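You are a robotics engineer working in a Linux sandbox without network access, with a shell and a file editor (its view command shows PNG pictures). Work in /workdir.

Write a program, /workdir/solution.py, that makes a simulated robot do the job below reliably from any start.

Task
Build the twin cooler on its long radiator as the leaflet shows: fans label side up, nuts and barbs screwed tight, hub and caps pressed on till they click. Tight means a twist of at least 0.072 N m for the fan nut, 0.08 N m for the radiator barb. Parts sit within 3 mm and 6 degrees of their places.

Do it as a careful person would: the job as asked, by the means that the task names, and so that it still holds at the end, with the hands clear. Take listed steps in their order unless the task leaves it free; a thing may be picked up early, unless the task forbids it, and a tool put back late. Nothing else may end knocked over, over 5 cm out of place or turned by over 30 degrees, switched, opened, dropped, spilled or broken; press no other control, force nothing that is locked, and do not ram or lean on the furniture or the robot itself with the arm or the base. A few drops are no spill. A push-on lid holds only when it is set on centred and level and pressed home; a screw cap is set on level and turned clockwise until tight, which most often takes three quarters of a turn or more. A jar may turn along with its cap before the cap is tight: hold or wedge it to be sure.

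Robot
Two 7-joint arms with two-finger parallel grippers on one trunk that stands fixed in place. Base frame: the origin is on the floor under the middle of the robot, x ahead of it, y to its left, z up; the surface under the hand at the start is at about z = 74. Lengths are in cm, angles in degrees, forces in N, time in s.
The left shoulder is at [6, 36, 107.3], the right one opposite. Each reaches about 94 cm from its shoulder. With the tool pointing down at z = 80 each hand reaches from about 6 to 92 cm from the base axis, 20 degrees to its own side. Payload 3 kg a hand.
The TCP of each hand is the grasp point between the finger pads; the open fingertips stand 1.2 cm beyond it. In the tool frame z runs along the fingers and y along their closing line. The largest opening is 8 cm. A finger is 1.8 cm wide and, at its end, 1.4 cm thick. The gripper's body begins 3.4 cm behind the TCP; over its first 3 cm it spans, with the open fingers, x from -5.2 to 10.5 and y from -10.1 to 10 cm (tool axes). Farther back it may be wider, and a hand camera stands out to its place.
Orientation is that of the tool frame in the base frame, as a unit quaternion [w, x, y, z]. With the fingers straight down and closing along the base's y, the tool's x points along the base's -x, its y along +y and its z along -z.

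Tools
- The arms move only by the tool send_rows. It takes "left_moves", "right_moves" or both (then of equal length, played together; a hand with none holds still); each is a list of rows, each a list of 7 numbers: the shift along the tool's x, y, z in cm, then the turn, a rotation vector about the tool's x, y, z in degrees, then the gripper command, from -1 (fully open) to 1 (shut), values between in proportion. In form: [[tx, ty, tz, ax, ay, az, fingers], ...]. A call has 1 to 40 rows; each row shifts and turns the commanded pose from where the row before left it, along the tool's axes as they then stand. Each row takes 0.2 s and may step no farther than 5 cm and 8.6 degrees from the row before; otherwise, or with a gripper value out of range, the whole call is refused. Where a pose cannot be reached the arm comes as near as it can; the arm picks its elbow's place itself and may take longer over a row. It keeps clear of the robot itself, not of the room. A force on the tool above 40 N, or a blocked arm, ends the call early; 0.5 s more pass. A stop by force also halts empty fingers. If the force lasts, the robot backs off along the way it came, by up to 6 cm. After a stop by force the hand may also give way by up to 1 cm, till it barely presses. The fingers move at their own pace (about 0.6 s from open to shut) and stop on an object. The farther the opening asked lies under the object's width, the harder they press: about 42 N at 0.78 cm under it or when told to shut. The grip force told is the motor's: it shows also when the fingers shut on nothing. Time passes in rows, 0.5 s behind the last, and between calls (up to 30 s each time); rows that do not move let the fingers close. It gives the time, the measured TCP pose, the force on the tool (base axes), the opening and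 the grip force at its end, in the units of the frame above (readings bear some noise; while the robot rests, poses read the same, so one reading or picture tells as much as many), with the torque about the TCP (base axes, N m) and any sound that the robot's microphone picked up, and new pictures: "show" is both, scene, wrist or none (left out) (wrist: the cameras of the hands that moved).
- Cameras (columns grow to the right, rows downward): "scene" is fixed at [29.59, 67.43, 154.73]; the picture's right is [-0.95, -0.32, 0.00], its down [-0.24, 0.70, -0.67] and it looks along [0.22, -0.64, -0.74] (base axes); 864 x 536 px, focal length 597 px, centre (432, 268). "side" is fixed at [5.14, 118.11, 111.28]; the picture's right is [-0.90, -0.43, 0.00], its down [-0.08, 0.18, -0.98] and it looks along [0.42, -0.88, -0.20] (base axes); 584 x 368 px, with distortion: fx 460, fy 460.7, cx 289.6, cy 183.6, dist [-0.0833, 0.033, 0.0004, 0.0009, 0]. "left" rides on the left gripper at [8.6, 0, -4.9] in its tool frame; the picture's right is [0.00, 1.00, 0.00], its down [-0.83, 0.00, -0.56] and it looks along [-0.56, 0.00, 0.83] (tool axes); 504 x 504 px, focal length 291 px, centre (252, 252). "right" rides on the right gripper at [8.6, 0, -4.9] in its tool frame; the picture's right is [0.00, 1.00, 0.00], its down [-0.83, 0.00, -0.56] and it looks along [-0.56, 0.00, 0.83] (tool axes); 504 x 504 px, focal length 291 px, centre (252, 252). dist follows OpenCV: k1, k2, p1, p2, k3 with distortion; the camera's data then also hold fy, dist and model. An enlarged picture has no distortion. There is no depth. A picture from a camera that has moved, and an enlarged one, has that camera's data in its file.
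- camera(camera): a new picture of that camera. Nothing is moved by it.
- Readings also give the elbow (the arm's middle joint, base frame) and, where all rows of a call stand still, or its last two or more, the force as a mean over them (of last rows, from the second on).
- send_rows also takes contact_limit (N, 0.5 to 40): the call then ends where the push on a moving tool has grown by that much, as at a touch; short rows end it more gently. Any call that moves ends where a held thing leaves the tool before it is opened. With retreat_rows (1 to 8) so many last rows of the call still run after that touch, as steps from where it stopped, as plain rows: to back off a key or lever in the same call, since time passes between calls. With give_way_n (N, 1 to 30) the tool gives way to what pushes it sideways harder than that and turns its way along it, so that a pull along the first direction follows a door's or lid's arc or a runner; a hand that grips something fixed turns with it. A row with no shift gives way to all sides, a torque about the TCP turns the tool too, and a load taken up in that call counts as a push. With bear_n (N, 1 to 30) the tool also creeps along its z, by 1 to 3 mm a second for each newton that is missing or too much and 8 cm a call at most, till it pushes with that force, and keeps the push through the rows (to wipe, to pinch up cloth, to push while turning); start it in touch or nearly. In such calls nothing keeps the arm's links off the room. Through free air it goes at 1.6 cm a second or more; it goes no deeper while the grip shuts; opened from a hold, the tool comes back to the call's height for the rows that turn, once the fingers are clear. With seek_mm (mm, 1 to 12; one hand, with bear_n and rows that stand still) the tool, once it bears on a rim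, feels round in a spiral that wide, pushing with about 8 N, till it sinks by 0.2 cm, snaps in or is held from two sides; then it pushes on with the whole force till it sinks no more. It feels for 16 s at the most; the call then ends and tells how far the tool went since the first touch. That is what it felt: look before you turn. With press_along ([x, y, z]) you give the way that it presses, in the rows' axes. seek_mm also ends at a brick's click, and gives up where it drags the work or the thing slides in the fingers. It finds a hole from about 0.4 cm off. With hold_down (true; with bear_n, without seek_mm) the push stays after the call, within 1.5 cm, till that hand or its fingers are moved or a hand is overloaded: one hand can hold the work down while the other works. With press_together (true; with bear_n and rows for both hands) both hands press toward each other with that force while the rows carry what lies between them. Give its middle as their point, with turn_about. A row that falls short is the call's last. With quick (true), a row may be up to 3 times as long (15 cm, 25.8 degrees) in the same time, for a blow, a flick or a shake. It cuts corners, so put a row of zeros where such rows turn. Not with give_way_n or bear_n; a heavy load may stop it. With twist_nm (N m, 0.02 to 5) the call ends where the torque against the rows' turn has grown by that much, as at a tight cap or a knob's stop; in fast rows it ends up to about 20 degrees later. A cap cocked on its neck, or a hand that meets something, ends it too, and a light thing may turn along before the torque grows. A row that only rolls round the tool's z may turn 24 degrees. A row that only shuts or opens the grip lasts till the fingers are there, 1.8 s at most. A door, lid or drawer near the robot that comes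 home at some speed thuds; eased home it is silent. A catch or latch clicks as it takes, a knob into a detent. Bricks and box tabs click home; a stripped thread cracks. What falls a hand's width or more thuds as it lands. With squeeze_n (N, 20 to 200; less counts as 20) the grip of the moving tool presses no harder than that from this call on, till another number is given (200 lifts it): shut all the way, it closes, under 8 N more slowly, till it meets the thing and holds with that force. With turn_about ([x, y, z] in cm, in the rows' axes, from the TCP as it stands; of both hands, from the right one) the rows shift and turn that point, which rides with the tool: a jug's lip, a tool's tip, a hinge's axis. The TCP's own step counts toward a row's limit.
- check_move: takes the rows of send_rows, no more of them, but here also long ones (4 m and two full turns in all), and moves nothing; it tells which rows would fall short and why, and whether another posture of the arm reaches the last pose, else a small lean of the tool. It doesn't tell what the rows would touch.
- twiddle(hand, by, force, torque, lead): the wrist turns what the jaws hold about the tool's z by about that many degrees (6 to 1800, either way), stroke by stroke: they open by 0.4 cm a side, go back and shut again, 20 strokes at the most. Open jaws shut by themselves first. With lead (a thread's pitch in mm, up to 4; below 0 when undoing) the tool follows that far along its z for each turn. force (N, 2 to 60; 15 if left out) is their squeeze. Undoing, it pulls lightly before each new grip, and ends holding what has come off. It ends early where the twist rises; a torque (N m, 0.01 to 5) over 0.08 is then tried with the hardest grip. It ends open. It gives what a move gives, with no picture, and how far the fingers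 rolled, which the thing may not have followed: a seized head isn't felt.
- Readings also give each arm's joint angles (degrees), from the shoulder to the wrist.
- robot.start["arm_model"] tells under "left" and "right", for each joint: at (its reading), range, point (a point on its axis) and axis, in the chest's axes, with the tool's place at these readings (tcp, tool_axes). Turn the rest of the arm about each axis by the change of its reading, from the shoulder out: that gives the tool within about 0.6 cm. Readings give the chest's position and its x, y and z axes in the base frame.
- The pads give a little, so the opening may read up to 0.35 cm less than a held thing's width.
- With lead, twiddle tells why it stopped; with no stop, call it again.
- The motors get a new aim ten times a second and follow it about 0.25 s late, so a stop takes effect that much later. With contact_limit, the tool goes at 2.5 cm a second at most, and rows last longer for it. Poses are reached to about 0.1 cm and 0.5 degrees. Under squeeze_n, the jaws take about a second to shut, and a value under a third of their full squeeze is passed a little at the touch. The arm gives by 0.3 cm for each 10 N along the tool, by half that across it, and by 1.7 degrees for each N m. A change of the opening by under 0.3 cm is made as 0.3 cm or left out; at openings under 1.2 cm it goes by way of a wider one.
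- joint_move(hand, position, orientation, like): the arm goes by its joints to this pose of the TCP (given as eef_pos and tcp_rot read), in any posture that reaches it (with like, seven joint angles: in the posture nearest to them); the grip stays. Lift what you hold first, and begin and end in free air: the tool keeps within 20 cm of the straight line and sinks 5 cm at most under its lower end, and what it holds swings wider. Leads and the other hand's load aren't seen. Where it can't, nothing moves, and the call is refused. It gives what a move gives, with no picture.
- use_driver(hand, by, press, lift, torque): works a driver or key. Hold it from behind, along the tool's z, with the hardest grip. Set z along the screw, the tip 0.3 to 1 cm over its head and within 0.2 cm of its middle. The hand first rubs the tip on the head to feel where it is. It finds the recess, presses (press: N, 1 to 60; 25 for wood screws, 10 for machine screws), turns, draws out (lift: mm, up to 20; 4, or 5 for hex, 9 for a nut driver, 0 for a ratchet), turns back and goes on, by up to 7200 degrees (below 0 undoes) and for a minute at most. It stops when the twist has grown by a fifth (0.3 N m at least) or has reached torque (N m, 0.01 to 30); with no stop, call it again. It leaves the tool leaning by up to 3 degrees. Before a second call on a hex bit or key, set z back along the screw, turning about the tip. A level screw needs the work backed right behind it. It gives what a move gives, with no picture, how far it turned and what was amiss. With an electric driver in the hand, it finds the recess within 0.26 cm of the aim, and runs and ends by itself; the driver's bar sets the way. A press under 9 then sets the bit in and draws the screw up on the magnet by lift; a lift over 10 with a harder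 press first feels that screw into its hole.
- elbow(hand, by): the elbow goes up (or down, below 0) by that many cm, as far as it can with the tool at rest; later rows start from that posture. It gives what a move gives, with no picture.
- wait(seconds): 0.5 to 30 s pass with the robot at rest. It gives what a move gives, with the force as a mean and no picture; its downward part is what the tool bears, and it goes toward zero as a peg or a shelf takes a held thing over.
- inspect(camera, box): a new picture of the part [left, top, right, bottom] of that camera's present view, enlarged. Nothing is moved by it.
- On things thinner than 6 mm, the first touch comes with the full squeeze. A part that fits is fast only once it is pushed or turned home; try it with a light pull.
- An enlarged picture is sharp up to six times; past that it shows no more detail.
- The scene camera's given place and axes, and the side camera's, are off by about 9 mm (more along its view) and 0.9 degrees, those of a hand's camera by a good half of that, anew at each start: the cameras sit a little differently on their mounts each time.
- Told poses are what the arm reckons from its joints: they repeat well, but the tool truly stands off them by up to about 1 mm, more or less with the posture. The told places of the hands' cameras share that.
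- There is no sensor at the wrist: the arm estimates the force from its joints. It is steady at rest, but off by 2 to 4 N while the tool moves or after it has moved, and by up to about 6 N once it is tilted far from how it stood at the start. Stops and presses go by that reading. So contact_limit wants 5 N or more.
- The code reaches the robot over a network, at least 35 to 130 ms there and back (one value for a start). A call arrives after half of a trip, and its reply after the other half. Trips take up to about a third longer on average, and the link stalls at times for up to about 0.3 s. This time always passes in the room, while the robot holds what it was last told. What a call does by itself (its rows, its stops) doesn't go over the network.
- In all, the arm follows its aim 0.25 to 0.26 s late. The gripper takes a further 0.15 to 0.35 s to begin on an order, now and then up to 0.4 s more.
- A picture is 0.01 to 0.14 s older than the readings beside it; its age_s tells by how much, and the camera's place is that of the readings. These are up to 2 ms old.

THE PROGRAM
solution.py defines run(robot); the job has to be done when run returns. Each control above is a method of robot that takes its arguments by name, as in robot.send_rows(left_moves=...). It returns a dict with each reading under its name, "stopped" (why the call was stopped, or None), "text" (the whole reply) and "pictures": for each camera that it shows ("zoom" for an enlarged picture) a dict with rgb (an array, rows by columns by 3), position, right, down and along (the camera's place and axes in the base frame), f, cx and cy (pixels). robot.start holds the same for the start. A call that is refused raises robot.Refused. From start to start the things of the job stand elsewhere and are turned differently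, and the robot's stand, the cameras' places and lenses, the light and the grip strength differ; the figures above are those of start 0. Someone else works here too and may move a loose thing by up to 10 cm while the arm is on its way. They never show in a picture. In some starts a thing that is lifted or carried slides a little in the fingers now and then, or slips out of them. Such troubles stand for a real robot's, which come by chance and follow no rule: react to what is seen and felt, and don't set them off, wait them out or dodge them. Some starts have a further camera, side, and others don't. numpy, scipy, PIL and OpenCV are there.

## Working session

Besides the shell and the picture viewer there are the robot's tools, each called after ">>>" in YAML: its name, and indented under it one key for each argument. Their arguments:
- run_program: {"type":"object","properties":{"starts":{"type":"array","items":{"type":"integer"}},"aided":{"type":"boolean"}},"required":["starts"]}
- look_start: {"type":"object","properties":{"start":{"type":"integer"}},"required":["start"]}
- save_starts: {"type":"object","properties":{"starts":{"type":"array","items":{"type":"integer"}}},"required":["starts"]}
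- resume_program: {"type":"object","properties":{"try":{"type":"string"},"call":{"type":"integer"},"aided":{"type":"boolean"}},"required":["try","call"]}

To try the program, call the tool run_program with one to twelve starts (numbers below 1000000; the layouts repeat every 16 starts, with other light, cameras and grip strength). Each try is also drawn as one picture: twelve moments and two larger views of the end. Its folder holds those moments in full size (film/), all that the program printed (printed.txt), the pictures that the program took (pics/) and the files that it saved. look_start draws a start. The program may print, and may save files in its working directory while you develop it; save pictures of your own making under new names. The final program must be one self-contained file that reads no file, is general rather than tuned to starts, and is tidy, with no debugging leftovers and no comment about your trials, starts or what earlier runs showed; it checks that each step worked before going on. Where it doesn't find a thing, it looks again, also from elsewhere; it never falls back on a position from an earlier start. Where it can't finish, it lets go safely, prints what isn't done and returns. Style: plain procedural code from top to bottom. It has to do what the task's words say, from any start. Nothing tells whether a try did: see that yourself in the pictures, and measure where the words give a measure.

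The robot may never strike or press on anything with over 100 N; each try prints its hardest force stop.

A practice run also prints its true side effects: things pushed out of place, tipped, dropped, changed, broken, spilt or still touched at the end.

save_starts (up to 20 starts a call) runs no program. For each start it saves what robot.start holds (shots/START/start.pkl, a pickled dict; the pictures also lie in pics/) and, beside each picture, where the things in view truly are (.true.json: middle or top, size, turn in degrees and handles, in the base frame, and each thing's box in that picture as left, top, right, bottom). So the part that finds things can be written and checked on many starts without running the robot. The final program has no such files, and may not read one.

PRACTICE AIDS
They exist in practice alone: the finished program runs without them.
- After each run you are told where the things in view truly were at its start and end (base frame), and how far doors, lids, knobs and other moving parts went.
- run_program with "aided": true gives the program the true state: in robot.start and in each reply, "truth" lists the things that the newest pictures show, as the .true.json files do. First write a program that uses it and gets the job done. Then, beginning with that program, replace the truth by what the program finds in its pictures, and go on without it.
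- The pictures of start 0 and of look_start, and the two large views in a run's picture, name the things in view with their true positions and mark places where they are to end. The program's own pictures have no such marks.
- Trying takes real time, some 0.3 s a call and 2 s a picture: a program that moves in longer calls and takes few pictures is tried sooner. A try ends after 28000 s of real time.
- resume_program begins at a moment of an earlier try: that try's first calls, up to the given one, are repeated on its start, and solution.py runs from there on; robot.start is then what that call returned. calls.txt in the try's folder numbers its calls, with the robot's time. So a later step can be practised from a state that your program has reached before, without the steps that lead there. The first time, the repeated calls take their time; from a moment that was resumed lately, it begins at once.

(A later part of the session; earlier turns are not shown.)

```bash
cd /workdir; cat dev/L.sh; for s in 160 161 162 165 166 167 168 169 170 172 173 174; do echo == $s; grep "SETBACK\|HARD\|start off\|REFUSED\|posture off\|ELBOW" runs/030_start$s/log.txt | cut -c1-130 | head -24; done
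```

```text
#!/bin/bash
# L.sh run from to [regex]
awk -v a=$2 -v b=$3 '{n=substr($1,2)+0} n>=a&&n<=b' /workdir/runs/$1*/log.txt | grep -E "${4:-.}" | grep -vE "checkpoint${5:+|$5}" | sed -E 's/np\.(float|int)64//g; s/ +/ /g; s/\[ /[/g; s/the twist at the wrist rose to the torque asked for/TQ/; s/([0-9]\.[0-9][0-9])[0-9]+/\1/g' | cut -c1-${W:-150}
== 160
[153] start off right [-19.19    4.125  28.7    -0.733 -27.84    3.056  12.843] [  32.79    52.375   -0.      71.633    0.04    55
[543] SETBACK the radiator is not where it was
[549] SETBACK the left hand was stopped on its way
[675] SETBACK the fan could not be brought over its place
[762] SETBACK the fan could not be brought over its place
[849] SETBACK the fan could not be brought over its place
[935] SETBACK the fan could not be brought over its place
[939] SETBACK the left hand was stopped on its way
[944] SETBACK the left hand was stopped on its way
[1069] SETBACK the fan could not be brought over its place
[1155] SETBACK the fan could not be brought over its place
[1242] SETBACK the fan could not be brought over its place
[1328] SETBACK the fan could not be brought over its place
[1332] SETBACK the left hand was stopped on its way
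[1337] SETBACK the left hand was stopped on its way
[1462] SETBACK the fan could not be brought over its place
[1548] SETBACK the fan could not be brought over its place
== 161
[176] SETBACK the barb is not where it was
[206] HARD send_rows stopped in row 1 (right hand): the force on the tool passed its limit at 40 N (the readings are from after th
[269] SETBACK the barb could not be brought over its place
[291] SETBACK the barb is not where it was
[308] SETBACK the barb is not where it was
[322] SETBACK the barb is not where it was
[337] SETBACK the barb is not where it was
[405] SETBACK the barb is not where it was
[421] SETBACK the barb is not where it was
[494] SETBACK the barb is not where it was
[574] SETBACK the barb is not where it was
[592] SETBACK the barb is not where it was
[608] SETBACK the barb is not where it was
== 162
[142] start off right [-55.336   6.283  51.2    -0.99  -27.553   2.646  19.857] [  24.636    9.017    0.     147.09     0.353   23
[143] start off right [-59.329   5.732  56.1    -0.578 -21.52    1.486  15.427] [  24.629    6.268    0.     147.178    0.32    26
[159] ELBOW send_rows 12.682 [ -9.8  22.3  -5.5 137.4 -27.1  19.6  91.9] [ 53.88 -49.15  79.74]
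[161] ELBOW send_rows 12.592 [ -8.7  26.   -6.8 136.4 -28.3  16.8  93.5] [ 53.85 -49.1   77.42]
[162] ELBOW send_rows 12.582 [ -8.   28.7  -7.7 135.4 -28.6  15.3  94.6] [ 53.9  -49.15  75.89]
[163] ELBOW send_rows 12.582 [ -8.   28.7  -7.7 135.4 -28.6  15.3  94.6] [ 53.91 -49.15  75.9 ]
[166] ELBOW send_rows 12.672 [ -8.5  26.1  -7.  136.2 -27.7  17.   93.5] [ 53.92 -49.14  77.41]
[575] SETBACK the radiator is not where it was
[581] SETBACK the right hand was stopped on its way
[587] SETBACK the right hand was stopped on its way
[593] SETBACK the right hand was stopped on its way
== 165
[136] SETBACK the barb is not where it was
== 166
[64] SETBACK the barb is not where it was
[87] SETBACK the barb is not where it was
[184] start off right [-51.594   6.401  47.8    -1.107 -27.941   3.069  19.924] [  22.194   11.299   -0.     143.507   -0.259   25
[1466] ELBOW send_rows 12.273 [ -15.8   14.7   -2.6  157.3 -108.    26.   -15.1] [ 36.92 -47.77  76.75]
[1467] ELBOW send_rows 11.983 [ -15.8   17.5   -2.2  155.9 -109.9   26.6  -12.1] [ 36.9  -47.73  75.55]
[1468] ELBOW send_rows 11.983 [ -15.8   17.5   -2.2  155.9 -109.8   26.6  -12.1] [ 36.9  -47.74  75.54]
[1471] ELBOW send_rows 12.363 [ -15.7   14.    -2.7  157.6 -106.8   25.9  -16. ] [ 36.92 -47.77  77.05]
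== 167
[205] SETBACK the barb slipped out
[231] SETBACK the right hand was stopped on its way
[807] SETBACK the guard slipped out
[1509] SETBACK the right hand was stopped on its way
[1559] SETBACK the cap is not where it was
[1593] SETBACK the right hand was stopped on its way
[1644] SETBACK the right hand was stopped on its way
[1692] SETBACK the cap is not where it was
[1761] SETBACK the right hand was stopped on its way
[1811] SETBACK a cap was not found
[1863] SETBACK the right hand was stopped on its way
[1919] SETBACK the right hand was stopped on its way
[1975] SETBACK the right hand was stopped on its way
[2029] SETBACK the right hand was stopped on its way
[2085] SETBACK the right hand was stopped on its way
== 168
[438] HARD send_rows stopped in row 1 (right hand): the force on the tool passed its limit at 40 N (the readings are from after th
[627] HARD send_rows stopped in row 1 (right hand): the force on the tool passed its limit at 40 N (the readings are from after th
[1144] SETBACK the cap is not where it was
== 169
[1083] ELBOW send_rows 12.971 [ -11.1   27.1    1.1  130.3   11.4   52.9 -170.1] [ 47.31 -40.86  77.18]
[1236] HARD send_rows stopped in row 1 (right hand): the force on the tool passed its limit at 40 N (the readings are from after t
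== 170
[148] start off right [-47.782   7.627  45.1    -1.541 -32.163   4.638  22.5  ] [  21.882   16.373   -0.     135.341   -0.237   27
[158] SETBACK the barb is not where it was
[184] ELBOW send_rows 12.915 [  -8.4   53.1    2.1   67.2   22.5   71.5 -123. ] [ 78.87 -38.03  86.67]
[185] ELBOW send_rows 12.705 [  -8.7   60.4    3.    65.1   22.3   66.6 -124.7] [ 78.88 -37.99  79.38]
[187] ELBOW send_rows 12.615 [  -8.6   63.5    3.1   62.9   22.    66.1 -124.7] [ 78.9  -38.03  77.04]
[188] ELBOW send_rows 12.615 [  -8.6   65.     3.2   62.6   22.    64.6 -124.9] [ 78.85 -38.03  75.49]
[189] ELBOW send_rows 12.615 [  -8.6   65.     3.2   62.6   22.    64.6 -124.9] [ 78.84 -38.03  75.49]
== 172
[929] SETBACK the nut is not where it was
== 173
[85] ELBOW send_rows 12.89 [-7.8 47.9 -1.1 96.3  1.6 35.8 50. ] [ 72.17 -46.35  75.39]
[86] ELBOW send_rows 12.89 [-7.8 47.9 -1.2 96.3  1.5 35.7 50.1] [ 72.18 -46.32  75.39]
[182] start off right [-38.618   6.714  38.4    -1.455 -31.016   4.647  20.841] [  19.818   24.286   -0.     121.855   -0.084   33
[183] start off right [-39.818   6.857  39.9    -1.234 -29.22    4.082  19.645] [  19.818   22.243   -0.     121.934   -0.08    35
[788] SETBACK the nut is not where it was
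[1038] start off right [-31.493   6.518  35.7    -1.129 -30.055   4.404  18.068] [  19.893   33.882   -0.     101.929    0.055   4
== 174
[152] start off right [-42.704   6.533  40.8    -1.292 -30.102   4.053  20.781] [  11.804   19.067   -0.     130.792    0.002   30
[153] start off right [-44.304   6.569  43.     -1.074 -27.602   3.399  19.181] [  11.804   16.831   -0.     130.874    0.002   32
[246] posture off [ -8.286   6.101   2.3    -9.817  -1.106   3.801 -36.538] [  9.986  23.399  -0.    120.917  -1.194  35.399 -93.6
[246] SETBACK the barb slipped out
[263] SETBACK the barb is not where it was
[412] SETBACK the hub is not where it was
[501] SETBACK the hub slipped out
[603] SETBACK the hub did not go on
[621] SETBACK the hub is not where it was
[637] SETBACK the hub is not where it was
[688] SETBACK the hub is not where it was
[704] SETBACK the hub is not where it was
[754] SETBACK the hub is not where it was
[919] SETBACK the shroud did not go on
[1006] SETBACK the shroud did not go on
[1021] SETBACK the shroud is not where it was
[1032] SETBACK the shroud is not where it was
[1074] REFUSED left [ 50.957  -5.406  85.462 -28.628  34.      0.   ] [40.439 47.356  0.    77.491  6.572 88.591  9.664] [-29.1 -6
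[1247] SETBACK the shroud did not go on
[1346] SETBACK the shroud did not go on
```

```bash
cd /workdir; echo 160; W=200 dev/L.sh 030_start160 480 680 . "ends|twiddle"; echo 162; W=200 dev/L.sh 030_start162 380 600 . "ends|twiddle"
```

```text
160
[483] radiator 5 0.52 0.53 [-0.04 0.01 -0.04 0.01 0.29 0.05] 74.07
[485] set on fan -0.12 False [-0.5, 0.6, -0.6]
[490] radiator 3 0.64 0.60 [-0.01 -0.04 -0.07 -0.17 0.05 -0.07] 73.99
[491] fitted fan 0.76 0.04 -0.00 0.19
[496] study fan 0.8 0.08 [60.88 17.38 73.90] 0.00
[496] plan fan [('right', 0), ('left', 0)] left ('left', 'fit', 0, (-0.52))
[500] hover fit [60.88 17.38 76.60 -116.45 0.00 0.00] 0.68 [0.04 0.01 -0.02 0.01 0.08 -0.02]
[503] shut 3.92 4.0 [-0.01 -0.00 0.02]
[507] grip fan 0.59 [0.04 0.00 0.02 -0.09 -0.07 -0.36] 0.17
[513] grip fan 0.62 [-0.00 -0.00 -0.00 0.11 -0.00 0.26] 0.30
[518] radiator 5 0.52 0.51 [-0.11 -0.00 -0.04 0.18 0.29 0.01 ] 73.95
[518] way left [66.01 -3.33 80.72 -95.24 0.29 0.01 ] 10 0.01
[522] grip fan 0.63 [0.00 0.00 -0.00 0.06 -0.00 -0.02] 0.19
[527] radiator 5 0.46 0.44 [-0.00 0.01 0.05 0.15 0.01 -0.01] 74.00
[529] set on fan 2.06 False [-1.7, 2.3, 1.7]
[530] sought 1.83 [0.36 0.21 1.83 0.06 0.00 0.15] ['the left tool went since the first touch: [0.32, 0.14, -0.21]']
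[534] grip fan 0.63 [0.00 -0.00 0.03 -0.06 0.26 -0.42] 0.21
[539] radiator 5 0.18 0.17 [-0.03 -0.19 0.00 -0.26 -0.19 0.60] 74.00
[543] radiator 5 0.19 0.17 [-0.03 -0.21 -0.03 -0.35 -0.21 0.65] 73.96
[543] SETBACK the radiator is not where it was
[549] SETBACK the left hand was stopped on its way
[556] grip fan 0.59 [-0.00 -0.00 0.01 0.13 0.49 -0.48] 0.66
[557] set [71.98 39.93 76.78 -100. -0.03 -0.00] False [0.1, -0.6, 1.4] 0.58
[594] refind [0.09 0.18 0.15 0.18 0.13 0.14] [-1.77 -16.38 0.05 -0.2 -0.25 -6.73]
[596] refind [0.09 0.18 0.15 0.18 0.13 0.14 0.07 0.15 0.13 0.14 0.14 0.14] [-1.77 -16.38 0.05 -0.2 -0.25 -6.73]
[598] refind [0.09 0.18 0.15 0.18 0.13 0.14 0.07 0.15 0.13 0.14 0.14 0.14 0.06 0.13 0.13 0.11 0.11 0.13] [-1.77 -16.38 0.05 -0.2 -0.25 -6.73]
[598] cand fan [72.2 40. ] 0.97 0.69 0.04
[598] cand fan [67.6 7.4] 0.16 0.13 0.01
[598] cand guard [42.8 14.2] 0.86 0.42 0.01
[598] cand guard [45. -31.8] 0.82 0.42 0.00
[598] cand guard [53.4 33.2] 0.63 0.04 0.0
[598] cand guard [35.2 2.2] 0.62 0.08 0.00
[598] cand guard [36. 33.8] 0.60 0.04 0.00
[598] cand cap [47. -50.2] 0.99 0.58 89.99
[598] cand cap [65. -53.6] 0.98 0.62 90.0
[598] cand cap [41.6 -41. ] 0.97 0.79 90.00
[598] cand cap [35.4 -35.6] 0.96 0.69 90.00
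[598] cand nut [36.2 34. ] 0.99 0.66 179.99
[598] cand nut [35. 2.2] 0.99 0.54 0.00
[598] cand nut [37.6 24.6] 0.98 0.63 179.98
[598] cand nut [53.4 33.6] 0.97 0.57 180.0
[598] cand nut [59.4 -2.6] 0.53 0.44 90.00
[598] cand nut [75.2 24. ] 0.52 0.27 179.99
[598] cand nut [74.8 21.6] 0.52 0.39 89.99
[601] study fan 0.74 0.08 [72.07 40.05 73.91] 0.01
[601] plan fan [('right', 0), ('left', 0)] left ('left', 'fit', 0, (-0.95))
[605] hover fit [72.07 40.05 76.61 -99.13 0.00 0.01] 0.68 [-0.00 0.02 -0.05 0.01 0.04 -0.03]
[608] shut 3.92 4.0 [0.01 -0.05 0.06]
[612] grip fan 0.59 [-0.00 0. -0.01 -0.08 -0.10 -0.19] 0.15
[618] grip fan 0.60 [0.00 -0.00 -0.01 0.15 -0.21 0.35] 0.64
[623] radiator 5 0.11 0.10 [-0.04 0.28 0.04 -0.19 -0.21 -0.90] 74.05
[626] radiator 4 0.15 0.12 [-1.26 -0.63 -0.06 -0.19 -0.20 -3.25] 73.94
[629] refind [0.08 0.17 0.13 0.13 0.15 0.16] [-2.58 -14.32 0.04 -0.24 -0.20 16.75]
[631] refind [0.08 0.17 0.13 0.13 0.15 0.16 0.08 0.16 0.15 0.15 0.12 0.13] [-2.58 -14.32 0.04 -0.24 -0.20 16.75]
[633] refind [0.08 0.17 0.13 0.13 0.15 0.16 0.08 0.16 0.15 0.15 0.12 0.13 0.06 0.11 0.12 0.12 0.12 0.13] [-2.58 -14.32 0.04 -0.24 -0.20 16.75]
[638] grip fan 0.57 [-0.00 0.01 0.02 -0.06 0.27 -0.08 ] 0.25
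[643] radiator 5 0.11 0.10 [0.02 -0.00 0.04 -0.23 -0.31 0.09] 74.04
[647] radiator 5 0.10 0.10 [-0.22 0.97 0.04 -0.23 -0.21 0.38] 74.05
[650] refind [0.08 0.14 0.14 0.15 0.15 0.13] [-3.28 -9.19 0.01 -0.28 -0.15 40.34]
[652] refind [0.08 0.14 0.14 0.15 0.15 0.13 0.07 0.12 0.17 0.15 0.15 0.17] [-2.15 -19.34 0.07 -0.20 -0.23 -3.64]
[654] refind [0.08 0.14 0.14 0.15 0.15 0.13 0.07 0.12 0.17 0.15 0.15 0.17 0.07 0.13 0.13 0.13 0.13 0.13] [-2.15 -19.34 0.07 -0.20 -0.23 -3.64]
[659] grip fan 0.59 [0.01 0.00 -0.01 -0.01 0.13 -0.16] 0.25
[664] radiator 5 0.11 0.10 [-0.01 0.32 0.07 -0.25 -0.38 -0.82] 74.08
[668] radiator 5 0.11 0.11 [-0.22 1.03 0.00 -0.28 -0.26 0.15] 74.01
[671] refind [0.08 0.17 0.15 0.15 0.14 0.15] [-2.62 -14.17 0.05 -0.25 -0.19 18.05]
[673] refind [0.08 0.17 0.15 0.15 0.14 0.15 0.07 0.13 0.16 0.13 0.17 0.13] [-2.62 -14.17 0.05 -0.25 -0.19 18.05]
[675] refind [0.08 0.17 0.15 0.15 0.14 0.15 0.07 0.13 0.16 0.13 0.17 0.13 0.06 0.13 0.13 0.13 0.12 0.11] [-2.62 -14.17 0.05 -0.25 -0.19 18.05]
[675] SETBACK the fan could not be brought over its place
162
[381] radiator 3 0.36 0.53 [0.01 -0.00 0.02 -0.19 0.01 -0.02] 74.01
[382] fitted shroud 0.77 0.05 -0.05 0.36
[386] study shroud 0.61 0.13 [34.07 -23.64 73.98] 0.01
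[386] plan shroud [('left', -1), ('right', 1), ('left', 1), ('right', -1)] right ('right', 'shift', (1), (4.84))
[389] hover shift [34.24 -17.99 75.52 -0.08 23.99 -0.00] 0.73 [-0.04 0.00 -0.02 0.05 0.00 0.08]
[392] shut 0.2 0.25 [-0.02 0.04 0.02]
[396] grip shroud 0.59 [-0.03 0.02 0.02 0.05 0.07 0.03] 0.14
[403] grip shroud 0.54 [0.03 -0.00 0.02 -0.20 -0.09 -0.18] 0.26
[404] set [34.09 -2.20 75.63 0. 24.19 0.21] False [-0.5, 1.2, -0.5] 0.16
[411] study shroud 0.63 0.11 [33.95 -8.01 73.93] 0.00
[411] plan shroud [('left', -1), ('right', 1), ('left', 1), ('right', -1)] left ('left', 'fit', 0, (0.79))
[415] hover fit [33.95 -2.36 75.32 -0.05 -0.00 0.00] 0.57 [0.04 0.00 -0.03 0.05 0.13 0.07]
[418] shut 0.2 0.25 [-0.02 -0.01 0.01]
[423] grip shroud 0.64 [-0.04 0.03 0.02 0.02 -0.13 0.05] 0.03
[430] grip shroud 0.70 [-0.02 -0.02 -0.00 -0.30 -0.15 -0.04] 0.23
[435] radiator 5 0.48 0.56 [0.12 0.02 -0.04 -0.01 -0.09 0.07] 73.94
[435] way left [55.28 -8.85 78.38 -90.35 0.04 0.21] 10 0.00
[440] grip shroud 0.60 [0.00 -0.00 0.05 -0.05 0.08 0.03] 0.32
[445] radiator 5 0.49 0.52 [-0.07 0.04 0.11 0.04 0.19 0.01] 74.06
[447] set on shroud -0.18 False [-3.7, 1.6, 3.1]
[452] radiator 3 0.45 0.56 [0.06 -0.05 -0.07 -0.20 -0.11 -0.03] 73.98
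[453] fitted shroud 0.77 0.07 -0.09 0.13
[457] study fan 0.81 0.07 [52.06 20.91 73.94] 0.00
[457] plan fan [('right', 0), ('left', 0)] left ('left', 'fit', 0, (-0.02))
[461] hover fit [52.06 20.91 76.64 -155.50 -0.00 0.00] 0.68 [-0.00 -0.04 -0.02 -0.01 0.07 0.13]
[464] shut 3.92 4.0 [-0.05 -0.04 0.01]
[470] grip fan 0.55 [0.03 0.01 -0.00 0.07 -0.16 0.04] 0.25
[478] grip fan 0.44 [-0.04 -0.04 -0.05 0.01 -0.02 -0.30] 0.18
[483] radiator 5 0.45 0.52 [-0.01 -0.02 -0.02 -0.06 0.00 -0.08] 73.96
[483] way left [49.57 2.96 80.70 -90.35 0.10 -0.07] 10 0.46
[489] grip fan 0.52 [0.03 0.03 0.03 0.00 -0.01 0.29 ] 0.18
[494] radiator 5 0.48 0.50 [0.01 0.01 0.11 0.07 -0.30 0.08] 74.07
[496] set on fan -0.13 False [-1.5, 0.9, 3.6]
[501] radiator 3 0.67 0.62 [0.01 0.02 -0.11 0.04 0.20 0.04] 73.96
[502] fitted fan 0.71 0.06 -0.04 0.16
[508] study fan 0.84 0.09 [67.66 -41.12 73.97] 0.00
[508] plan fan [('left', 0), ('right', 0)] right ('right', 'fit', 0, (-0.74))
[514] hover fit [67.66 -41.12 76.67 -5.48 0.00 0.00] 0.74 [0.00 -0.03 -0.01 0.02 -0.00 -0.01]
[517] shut 3.94 4.0 [0.05 -0.02 -0.03]
[523] grip fan 0.57 [0.01 -0.00 0.00 -0.01 -0.05 -0.03] 0.02
[533] grip fan 0.44 [0.01 0.00 0.04 -0.04 -0.05 -0.14] 0.29
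[538] radiator 5 0.38 0.43 [-0.14 -0.01 0.09 0.09 0.25 -0.27] 74.05
[542] radiator 5 0.37 0.44 [-0.14 -0.01 0.08 0.10 0.24 -0.27] 74.04
[542] way right [49.55 -8.97 80.68 89.77 0.10 0.06] 10 0.62
[548] grip fan 0.56 [-0.01 -0.00 -0.04 -0.03 0.00 0.10] 0.28
[553] radiator 5 0.44 0.44 [0.02 0.02 0.00 0.02 -0.06 -0.09 ] 74.05
[557] radiator 5 0.44 0.43 [0.02 0.02 0.00 0.01 -0.04 -0.08] 74.05
[559] set on fan 1.82 False [-1.1, -2.0, -6.4]
[560] sought 1.79 [0.12 -0.31 1.79 0.95 -0.27 -0.02] ['the right tool went since the first touch: [0.11, -0.34, -0.02]']
[566] grip fan 0.48 [0.03 -0.06 0.02 -0.01 -1.33 -0.01] 0.89
[571] radiator 5 0.19 0.16 [0.05 0.17 0.00 -0.17 -0.05 -0.71] 74.06
[575] radiator 5 0.14 0.17 [0.66 -0.35 -0.13 -0.15 -0.07 -0.34] 73.91
[575] SETBACK the radiator is not where it was
[581] SETBACK the right hand was stopped on its way
[587] SETBACK the right hand was stopped on its way
[593] SETBACK the right hand was stopped on its way
```

```bash
cd /workdir; ls; wc -l src/*.py; cat src/i_fit.py
```

```text
build.sh
dev
final.py
pics
runs
shots
solution.py
src
src_run024
src_run027
src_run030
start0
    92 src/a_head.py
   155 src/b_robot.py
   244 src/c_fit.py
   173 src/d_parts.py
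   337 src/e_room.py
   263 src/f_survey.py
   382 src/g_look.py
   325 src/h_handle.py
   253 src/i_fit.py
  2224 total
# ---------------------------------------------------------------- fitting the parts

def seatings(hand, kind, seat, grip, floor):
    """The ways round in which a held part can go on its seat, the best first, each with its stance.

    arc: how far the hand can turn clockwise from there."""
    turns = np.arange(0, 360, kind.period or 10)
    seats = [seat @ flat(0, 0, 0, turn) for turn in turns]
    stances = unwound(hand, [stance_of(job.radiator @ way @ inverse(grip), 0) for way in seats])
    width = kind.span + 1.0
    costs = strain(hand, stances, width, floor)
    arcs = np.array([10 * np.argmin(np.append(np.isfinite(np.roll(costs[::-1], index + 1)), False)) - 10 for index in range(len(turns))])
    costs += 0.3 * strain(hand, stances + [0, 0, CRUISE - TABLE - seat[2, 3], 0, 0, 0], width, floor)
    if kind in (BARB, NUT):
        costs += np.where(arcs < 30, np.inf, np.maximum(0, 130 - arcs) / 25)
    if kind is FAN:
        costs += 2 * np.abs(np.sin(np.radians(stances[:, 3] - bearing(job.radiator[:3, 0]))))
    return [Record(seat=seats[index], stance=stances[index], arc=arcs[index], cost=costs[index], click=False)
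            for index in np.argsort(costs) if np.isfinite(costs[index])]


def usual_grips(kind):
    """How a part sits in the tool frame when it is to be fitted, by the side to which it hangs."""
    base = flat(0, 0, TABLE)
    return {choice.side: inverse(tool_pose(choice.stance)) @ base for choice in standing_grips(kind, base) if choice.use == "fit"}


def hands_for(kind, seat, floor):
    """The (hand, side) pairs that can fit a part on a seat with ease, the best first."""
    costs = {(hand, side): way.cost for hand, (side, grip) in product(HANDS, usual_grips(kind).items())
             for way in seatings(hand, kind, seat, grip, floor)[:1]}
    if not costs:
        job.stale = True
        raise Setback(f"the {kind.name}'s place is out of reach")
    return [pair for pair in sorted(costs, key=costs.get) if costs[pair] < min(costs.values()) + 2.2]


def seat_stance(hand, seat):
    arm = job.arms[hand]
    return stance_of(job.radiator @ seat @ inverse(arm.held.grip), arm.stance[3])


def above_seat(hand, seat):
    """How high the held part is over its seat."""
    return (tool_now(hand) @ job.arms[hand].held.grip)[2, 3] - (job.radiator @ seat)[2, 3]


def approach(hand, seat):
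    """Brings the held part high over its seat, following the radiator if that was moved. Returns the way round."""
    part = job.arms[hand].held
    for _ in range(3):
        ways = seatings(hand, part.kind, seat, part.grip, ground())
        if not ways:
            break
        travel(hand, raised(cruising(hand, ways[0].stance), 1.0))
        feel_grip(hand)
        if measure_radiator(hand, seat):
            return ways[0]
        find_radiator()
    raise Setback(f"the {part.kind.name} could not be brought over its place")


def line_up(hand, seat, height):
    """Lowers the held part to a height over its seat and measures both again. Returns the stance that seats it."""
    glide(hand, raised(seat_stance(hand, seat), height), contact_limit=12)
    feel_grip(hand)
    if not measure_radiator(hand, seat):
        raise Setback("the radiator is not where it was")
    stance = seat_stance(hand, seat)
    glide(hand, raised(stance, height - 0.5))
    return stance


def set_on(hand, way):
    """Lowers the held part till it bears on its seat or on the thread or pins there, feeling round if it misses."""
    arm, seat, kind = job.arms[hand], way.seat, job.arms[hand].held.kind
    height, force = (STUD_TOP - seat[2, 3] + 0.9, 9) if kind.period == 90 else (1.8, 6)
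    for _ in range(4):
        way.stance = line_up(hand, seat, height)
        way.click = clicked(move(hand, raised(way.stance, -0.4), contact_limit=force))
        check_hold(hand)
        trace("set on", kind.name, above_seat(hand, seat), way.click, job.reading[hand + "_ft_force"])
        if kind.entry <= above_seat(hand, seat) < height - 0.7 and kind is not SHROUD and not way.click:
            way.click = clicked(move(hand, arm.stance, bear_n=10, seek_mm=2.5))
            resync(hand)
            check_hold(hand)
            trace("sought", above_seat(hand, seat), arm.stance - way.stance, extra(job.reading)[2:])
            job.radiator = pose([*(arm.stance - way.stance)[:2], 0]) @ job.radiator
            way.stance = seat_stance(hand, seat)
        if above_seat(hand, seat) < kind.entry or (way.click and kind in (HUB, CAP)):
            return
    raise Setback(f"the {kind.name} did not go on")


def return_to(part):
    """Grips a part again that was left on its seat before it was fast. Returns the hand and the way round."""
    kind, seat = part.kind, part.seat
    find_radiator()
    part.frame, part.seat, part.astray = place_of(part), None, True
    hand, side = hands_for(kind, seat, ground(part))[0]
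    views = study(hand, part)
    part.seat = seat_under(hand, part)
    ways = seatings(hand, kind, seat, usual_grips(kind)[side], ground(part))
    if part_on(kind, seat) is not part or not ways:
        raise Setback(f"the {kind.name} is not on its seat")
    choice = grip_choice(ways[0].stance + [*(part.frame - place_of(part))[:3, 3], 0, 0, 0], kind.span, 0, "fit")
    choice.hand = hand
    take(part, views, choice)
    return hand, ways[0]


def in_place(hand, part, within):
    """Whether a part that was just let go of is seen to sit on its seat."""
    kind = part.kind
    measure_radiator(hand, part.seat, 2)
    view = look(hand) if kind.period == 90 else zoom_on(hand, part)
    frame, score = best_of(refine([view], kind.form, pose(UP * lift) @ place_of(part), [0.07, 0.07, 0.3, 2, 2, 1], 0.25,
                                  lambda view: things_in(view, part))[::-1] for lift in (0, 0.4))[::-1]
    beside, above, angle = misfit(kind, part.seat, frame)
    trace("fitted", kind.name, score, beside, above, angle, view=view, form=kind.form, frame=frame)
    return score > 0.7 * kind.least and np.hypot(beside, above) < within and angle < (2.5 if kind.period == 90 else 6)


def clicked(reply):
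    return any(line.startswith("heard") and ("snap" in line or "click" in line) for line in reply["text"].splitlines())


def slide_on(hand, way):
    """Lets a shroud, fan or guard down on its seat. Tells whether it then lies flat in its place."""
    part = job.arms[hand].held
    let_go(hand)
    if not in_place(hand, part, 0.4):
        part.seat, part.astray = None, True
    return part.seat is not None


def screw_on(hand, way):
    """Turns a barb in its port or a nut on its stud. Tells whether it got tight."""
    arm, kind = job.arms[hand], job.arms[hand].held.kind
    centred = np.r_[(job.radiator @ way.seat)[:2, 3], way.stance[2:4], 0, 0]
    stroke, stops = int(np.clip(way.arc - 10, 30, 150)), 0
    left = min(kind.turns, above_seat(hand, way.seat) / kind.pitch + 1)
    for _ in range(round(720 * kind.turns / stroke) + 8):
        reply = call("twiddle", hand=hand, by=stroke, force=25, torque=0.13 if left > -1.5 else 0.1, lead=10 * kind.pitch)
        resync(hand)
        arm.fingers = 1 - opening(hand) / 4
        left -= reply["fingers rolled"] / 360
        stops = stops + 1 if "torque asked for" in (reply["stopped"] or "") else 0
        trace("twiddle", left, reply["stopped"], reply["strokes"], arm.stance - centred, opening(hand))
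        if opening(hand) < 1.0 or length((arm.stance - centred)[:2]) > 0.6 or (stops > 1 and reply["fingers rolled"] < 25):
            break
        if not any(move(hand, raised(centred, kind.pitch * max(0, left)), contact_limit=15)["arrived"] for _ in range(3)):
            break
    let_go(hand)
    return stops > 1 and left < 0.4 * kind.turns + 0.5


def press_on(hand, way):
    """Presses the hub on its pins or a cap on its stud. Tells whether it clicked or is seen to be home."""
    part = job.arms[hand].held
    for force in (24, 32, 32):
        way.click = way.click or clicked(move(hand, raised(way.stance, -1.2), contact_limit=force, step=0.2))
        trace("pressed", way.click, above_seat(hand, way.seat), job.reading[hand + "_ft_force"])
    let_go(hand)
    return way.click or in_place(hand, part, 0.2)


def fit(kind, seat, fasten):
    part = part_on(kind, seat)
    if part is None:
        hand = fetch(kind, seat)
        part, way = job.arms[hand].held, approach(hand, seat)
        trace("way", hand, way.stance, way.arc, way.cost)
        set_on(hand, way)
    else:
        hand, way = return_to(part)
    part.seat = way.seat
    part.fast = fasten(hand, way)
    if not part.fast:
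        raise Setback(f"the {kind.name} is not fast in its place")


# ---------------------------------------------------------------- the job

STEPS = ((BARB, screw_on), (HUB, press_on), (SHROUD, slide_on), (FAN, slide_on), (GUARD, slide_on),
         (NUT, screw_on), (CAP, press_on))


def filled(kind, seat):
    part = part_on(kind, seat)
    return part is not None and part.fast


def attempt(action, *arguments):
    """Does something. Tells whether it went through, and prints why not."""
    try:
        action(*arguments)
    except (Setback, job.robot.Refused) as setback:
        trace("SETBACK", setback)
        return False
    return True


def free_hand(hand):
    """Lifts a hand out of whatever it is among, draws it in if the arm is stretched, and sets down what it holds."""
    arm = job.arms[hand]
    if arm.held is not None and arm.held.seat is not None:
        let_go(hand)
    if not arm.parked:
        up = cruising(hand, arm.stance)
        feel_way(hand, up, contact_limit=15)
        if joints_now(hand)[3] < 45:
            feel_way(hand, up + [*(5 * unit((shoulder(hand) - up[:3]) * [1, 1, 0])), 0, 0, 0], contact_limit=12)
    attempt(check_hold, hand)
    if arm.held is not None:
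        put_down(hand, [])


def lower_and_let_go(hand):
    """Sets the held part down on whatever is under it."""
    stance = job.arms[hand].stance
    move(hand, raised(stance, TABLE - stance[2]), contact_limit=6)
    let_go(hand)


def build():
    """Fits all parts in the leaflet's order, with some tries for each. Ends at the first one that cannot be fitted."""
    for kind, fasten in STEPS:
        for seat in kind.seats:
            for _ in range(12):
                if not filled(kind, seat): checkpoint("fit")
                if filled(kind, seat) or attempt(fit, kind, seat, fasten):
                    break
                for hand in HANDS:
                    any(attempt(free_hand, hand) for _ in range(3))
                    if job.arms[hand].held is not None:
                        return
            if not filled(kind, seat):
                return


def run(robot):
    wake(robot)
    build()
    for hand in HANDS:
        if job.arms[hand].held is not None:
            attempt(lower_and_let_go, hand)
    for hand in sorted(HANDS, key=lambda hand: job.arms[hand].parked):
        attempt(park, hand)
    for kind, _ in STEPS:
        missing = sum(not filled(kind, seat) for seat in kind.seats)
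        if missing:
            print(f"Not done: {missing} of {kind.count} of the {kind.name}s not fitted.")
```

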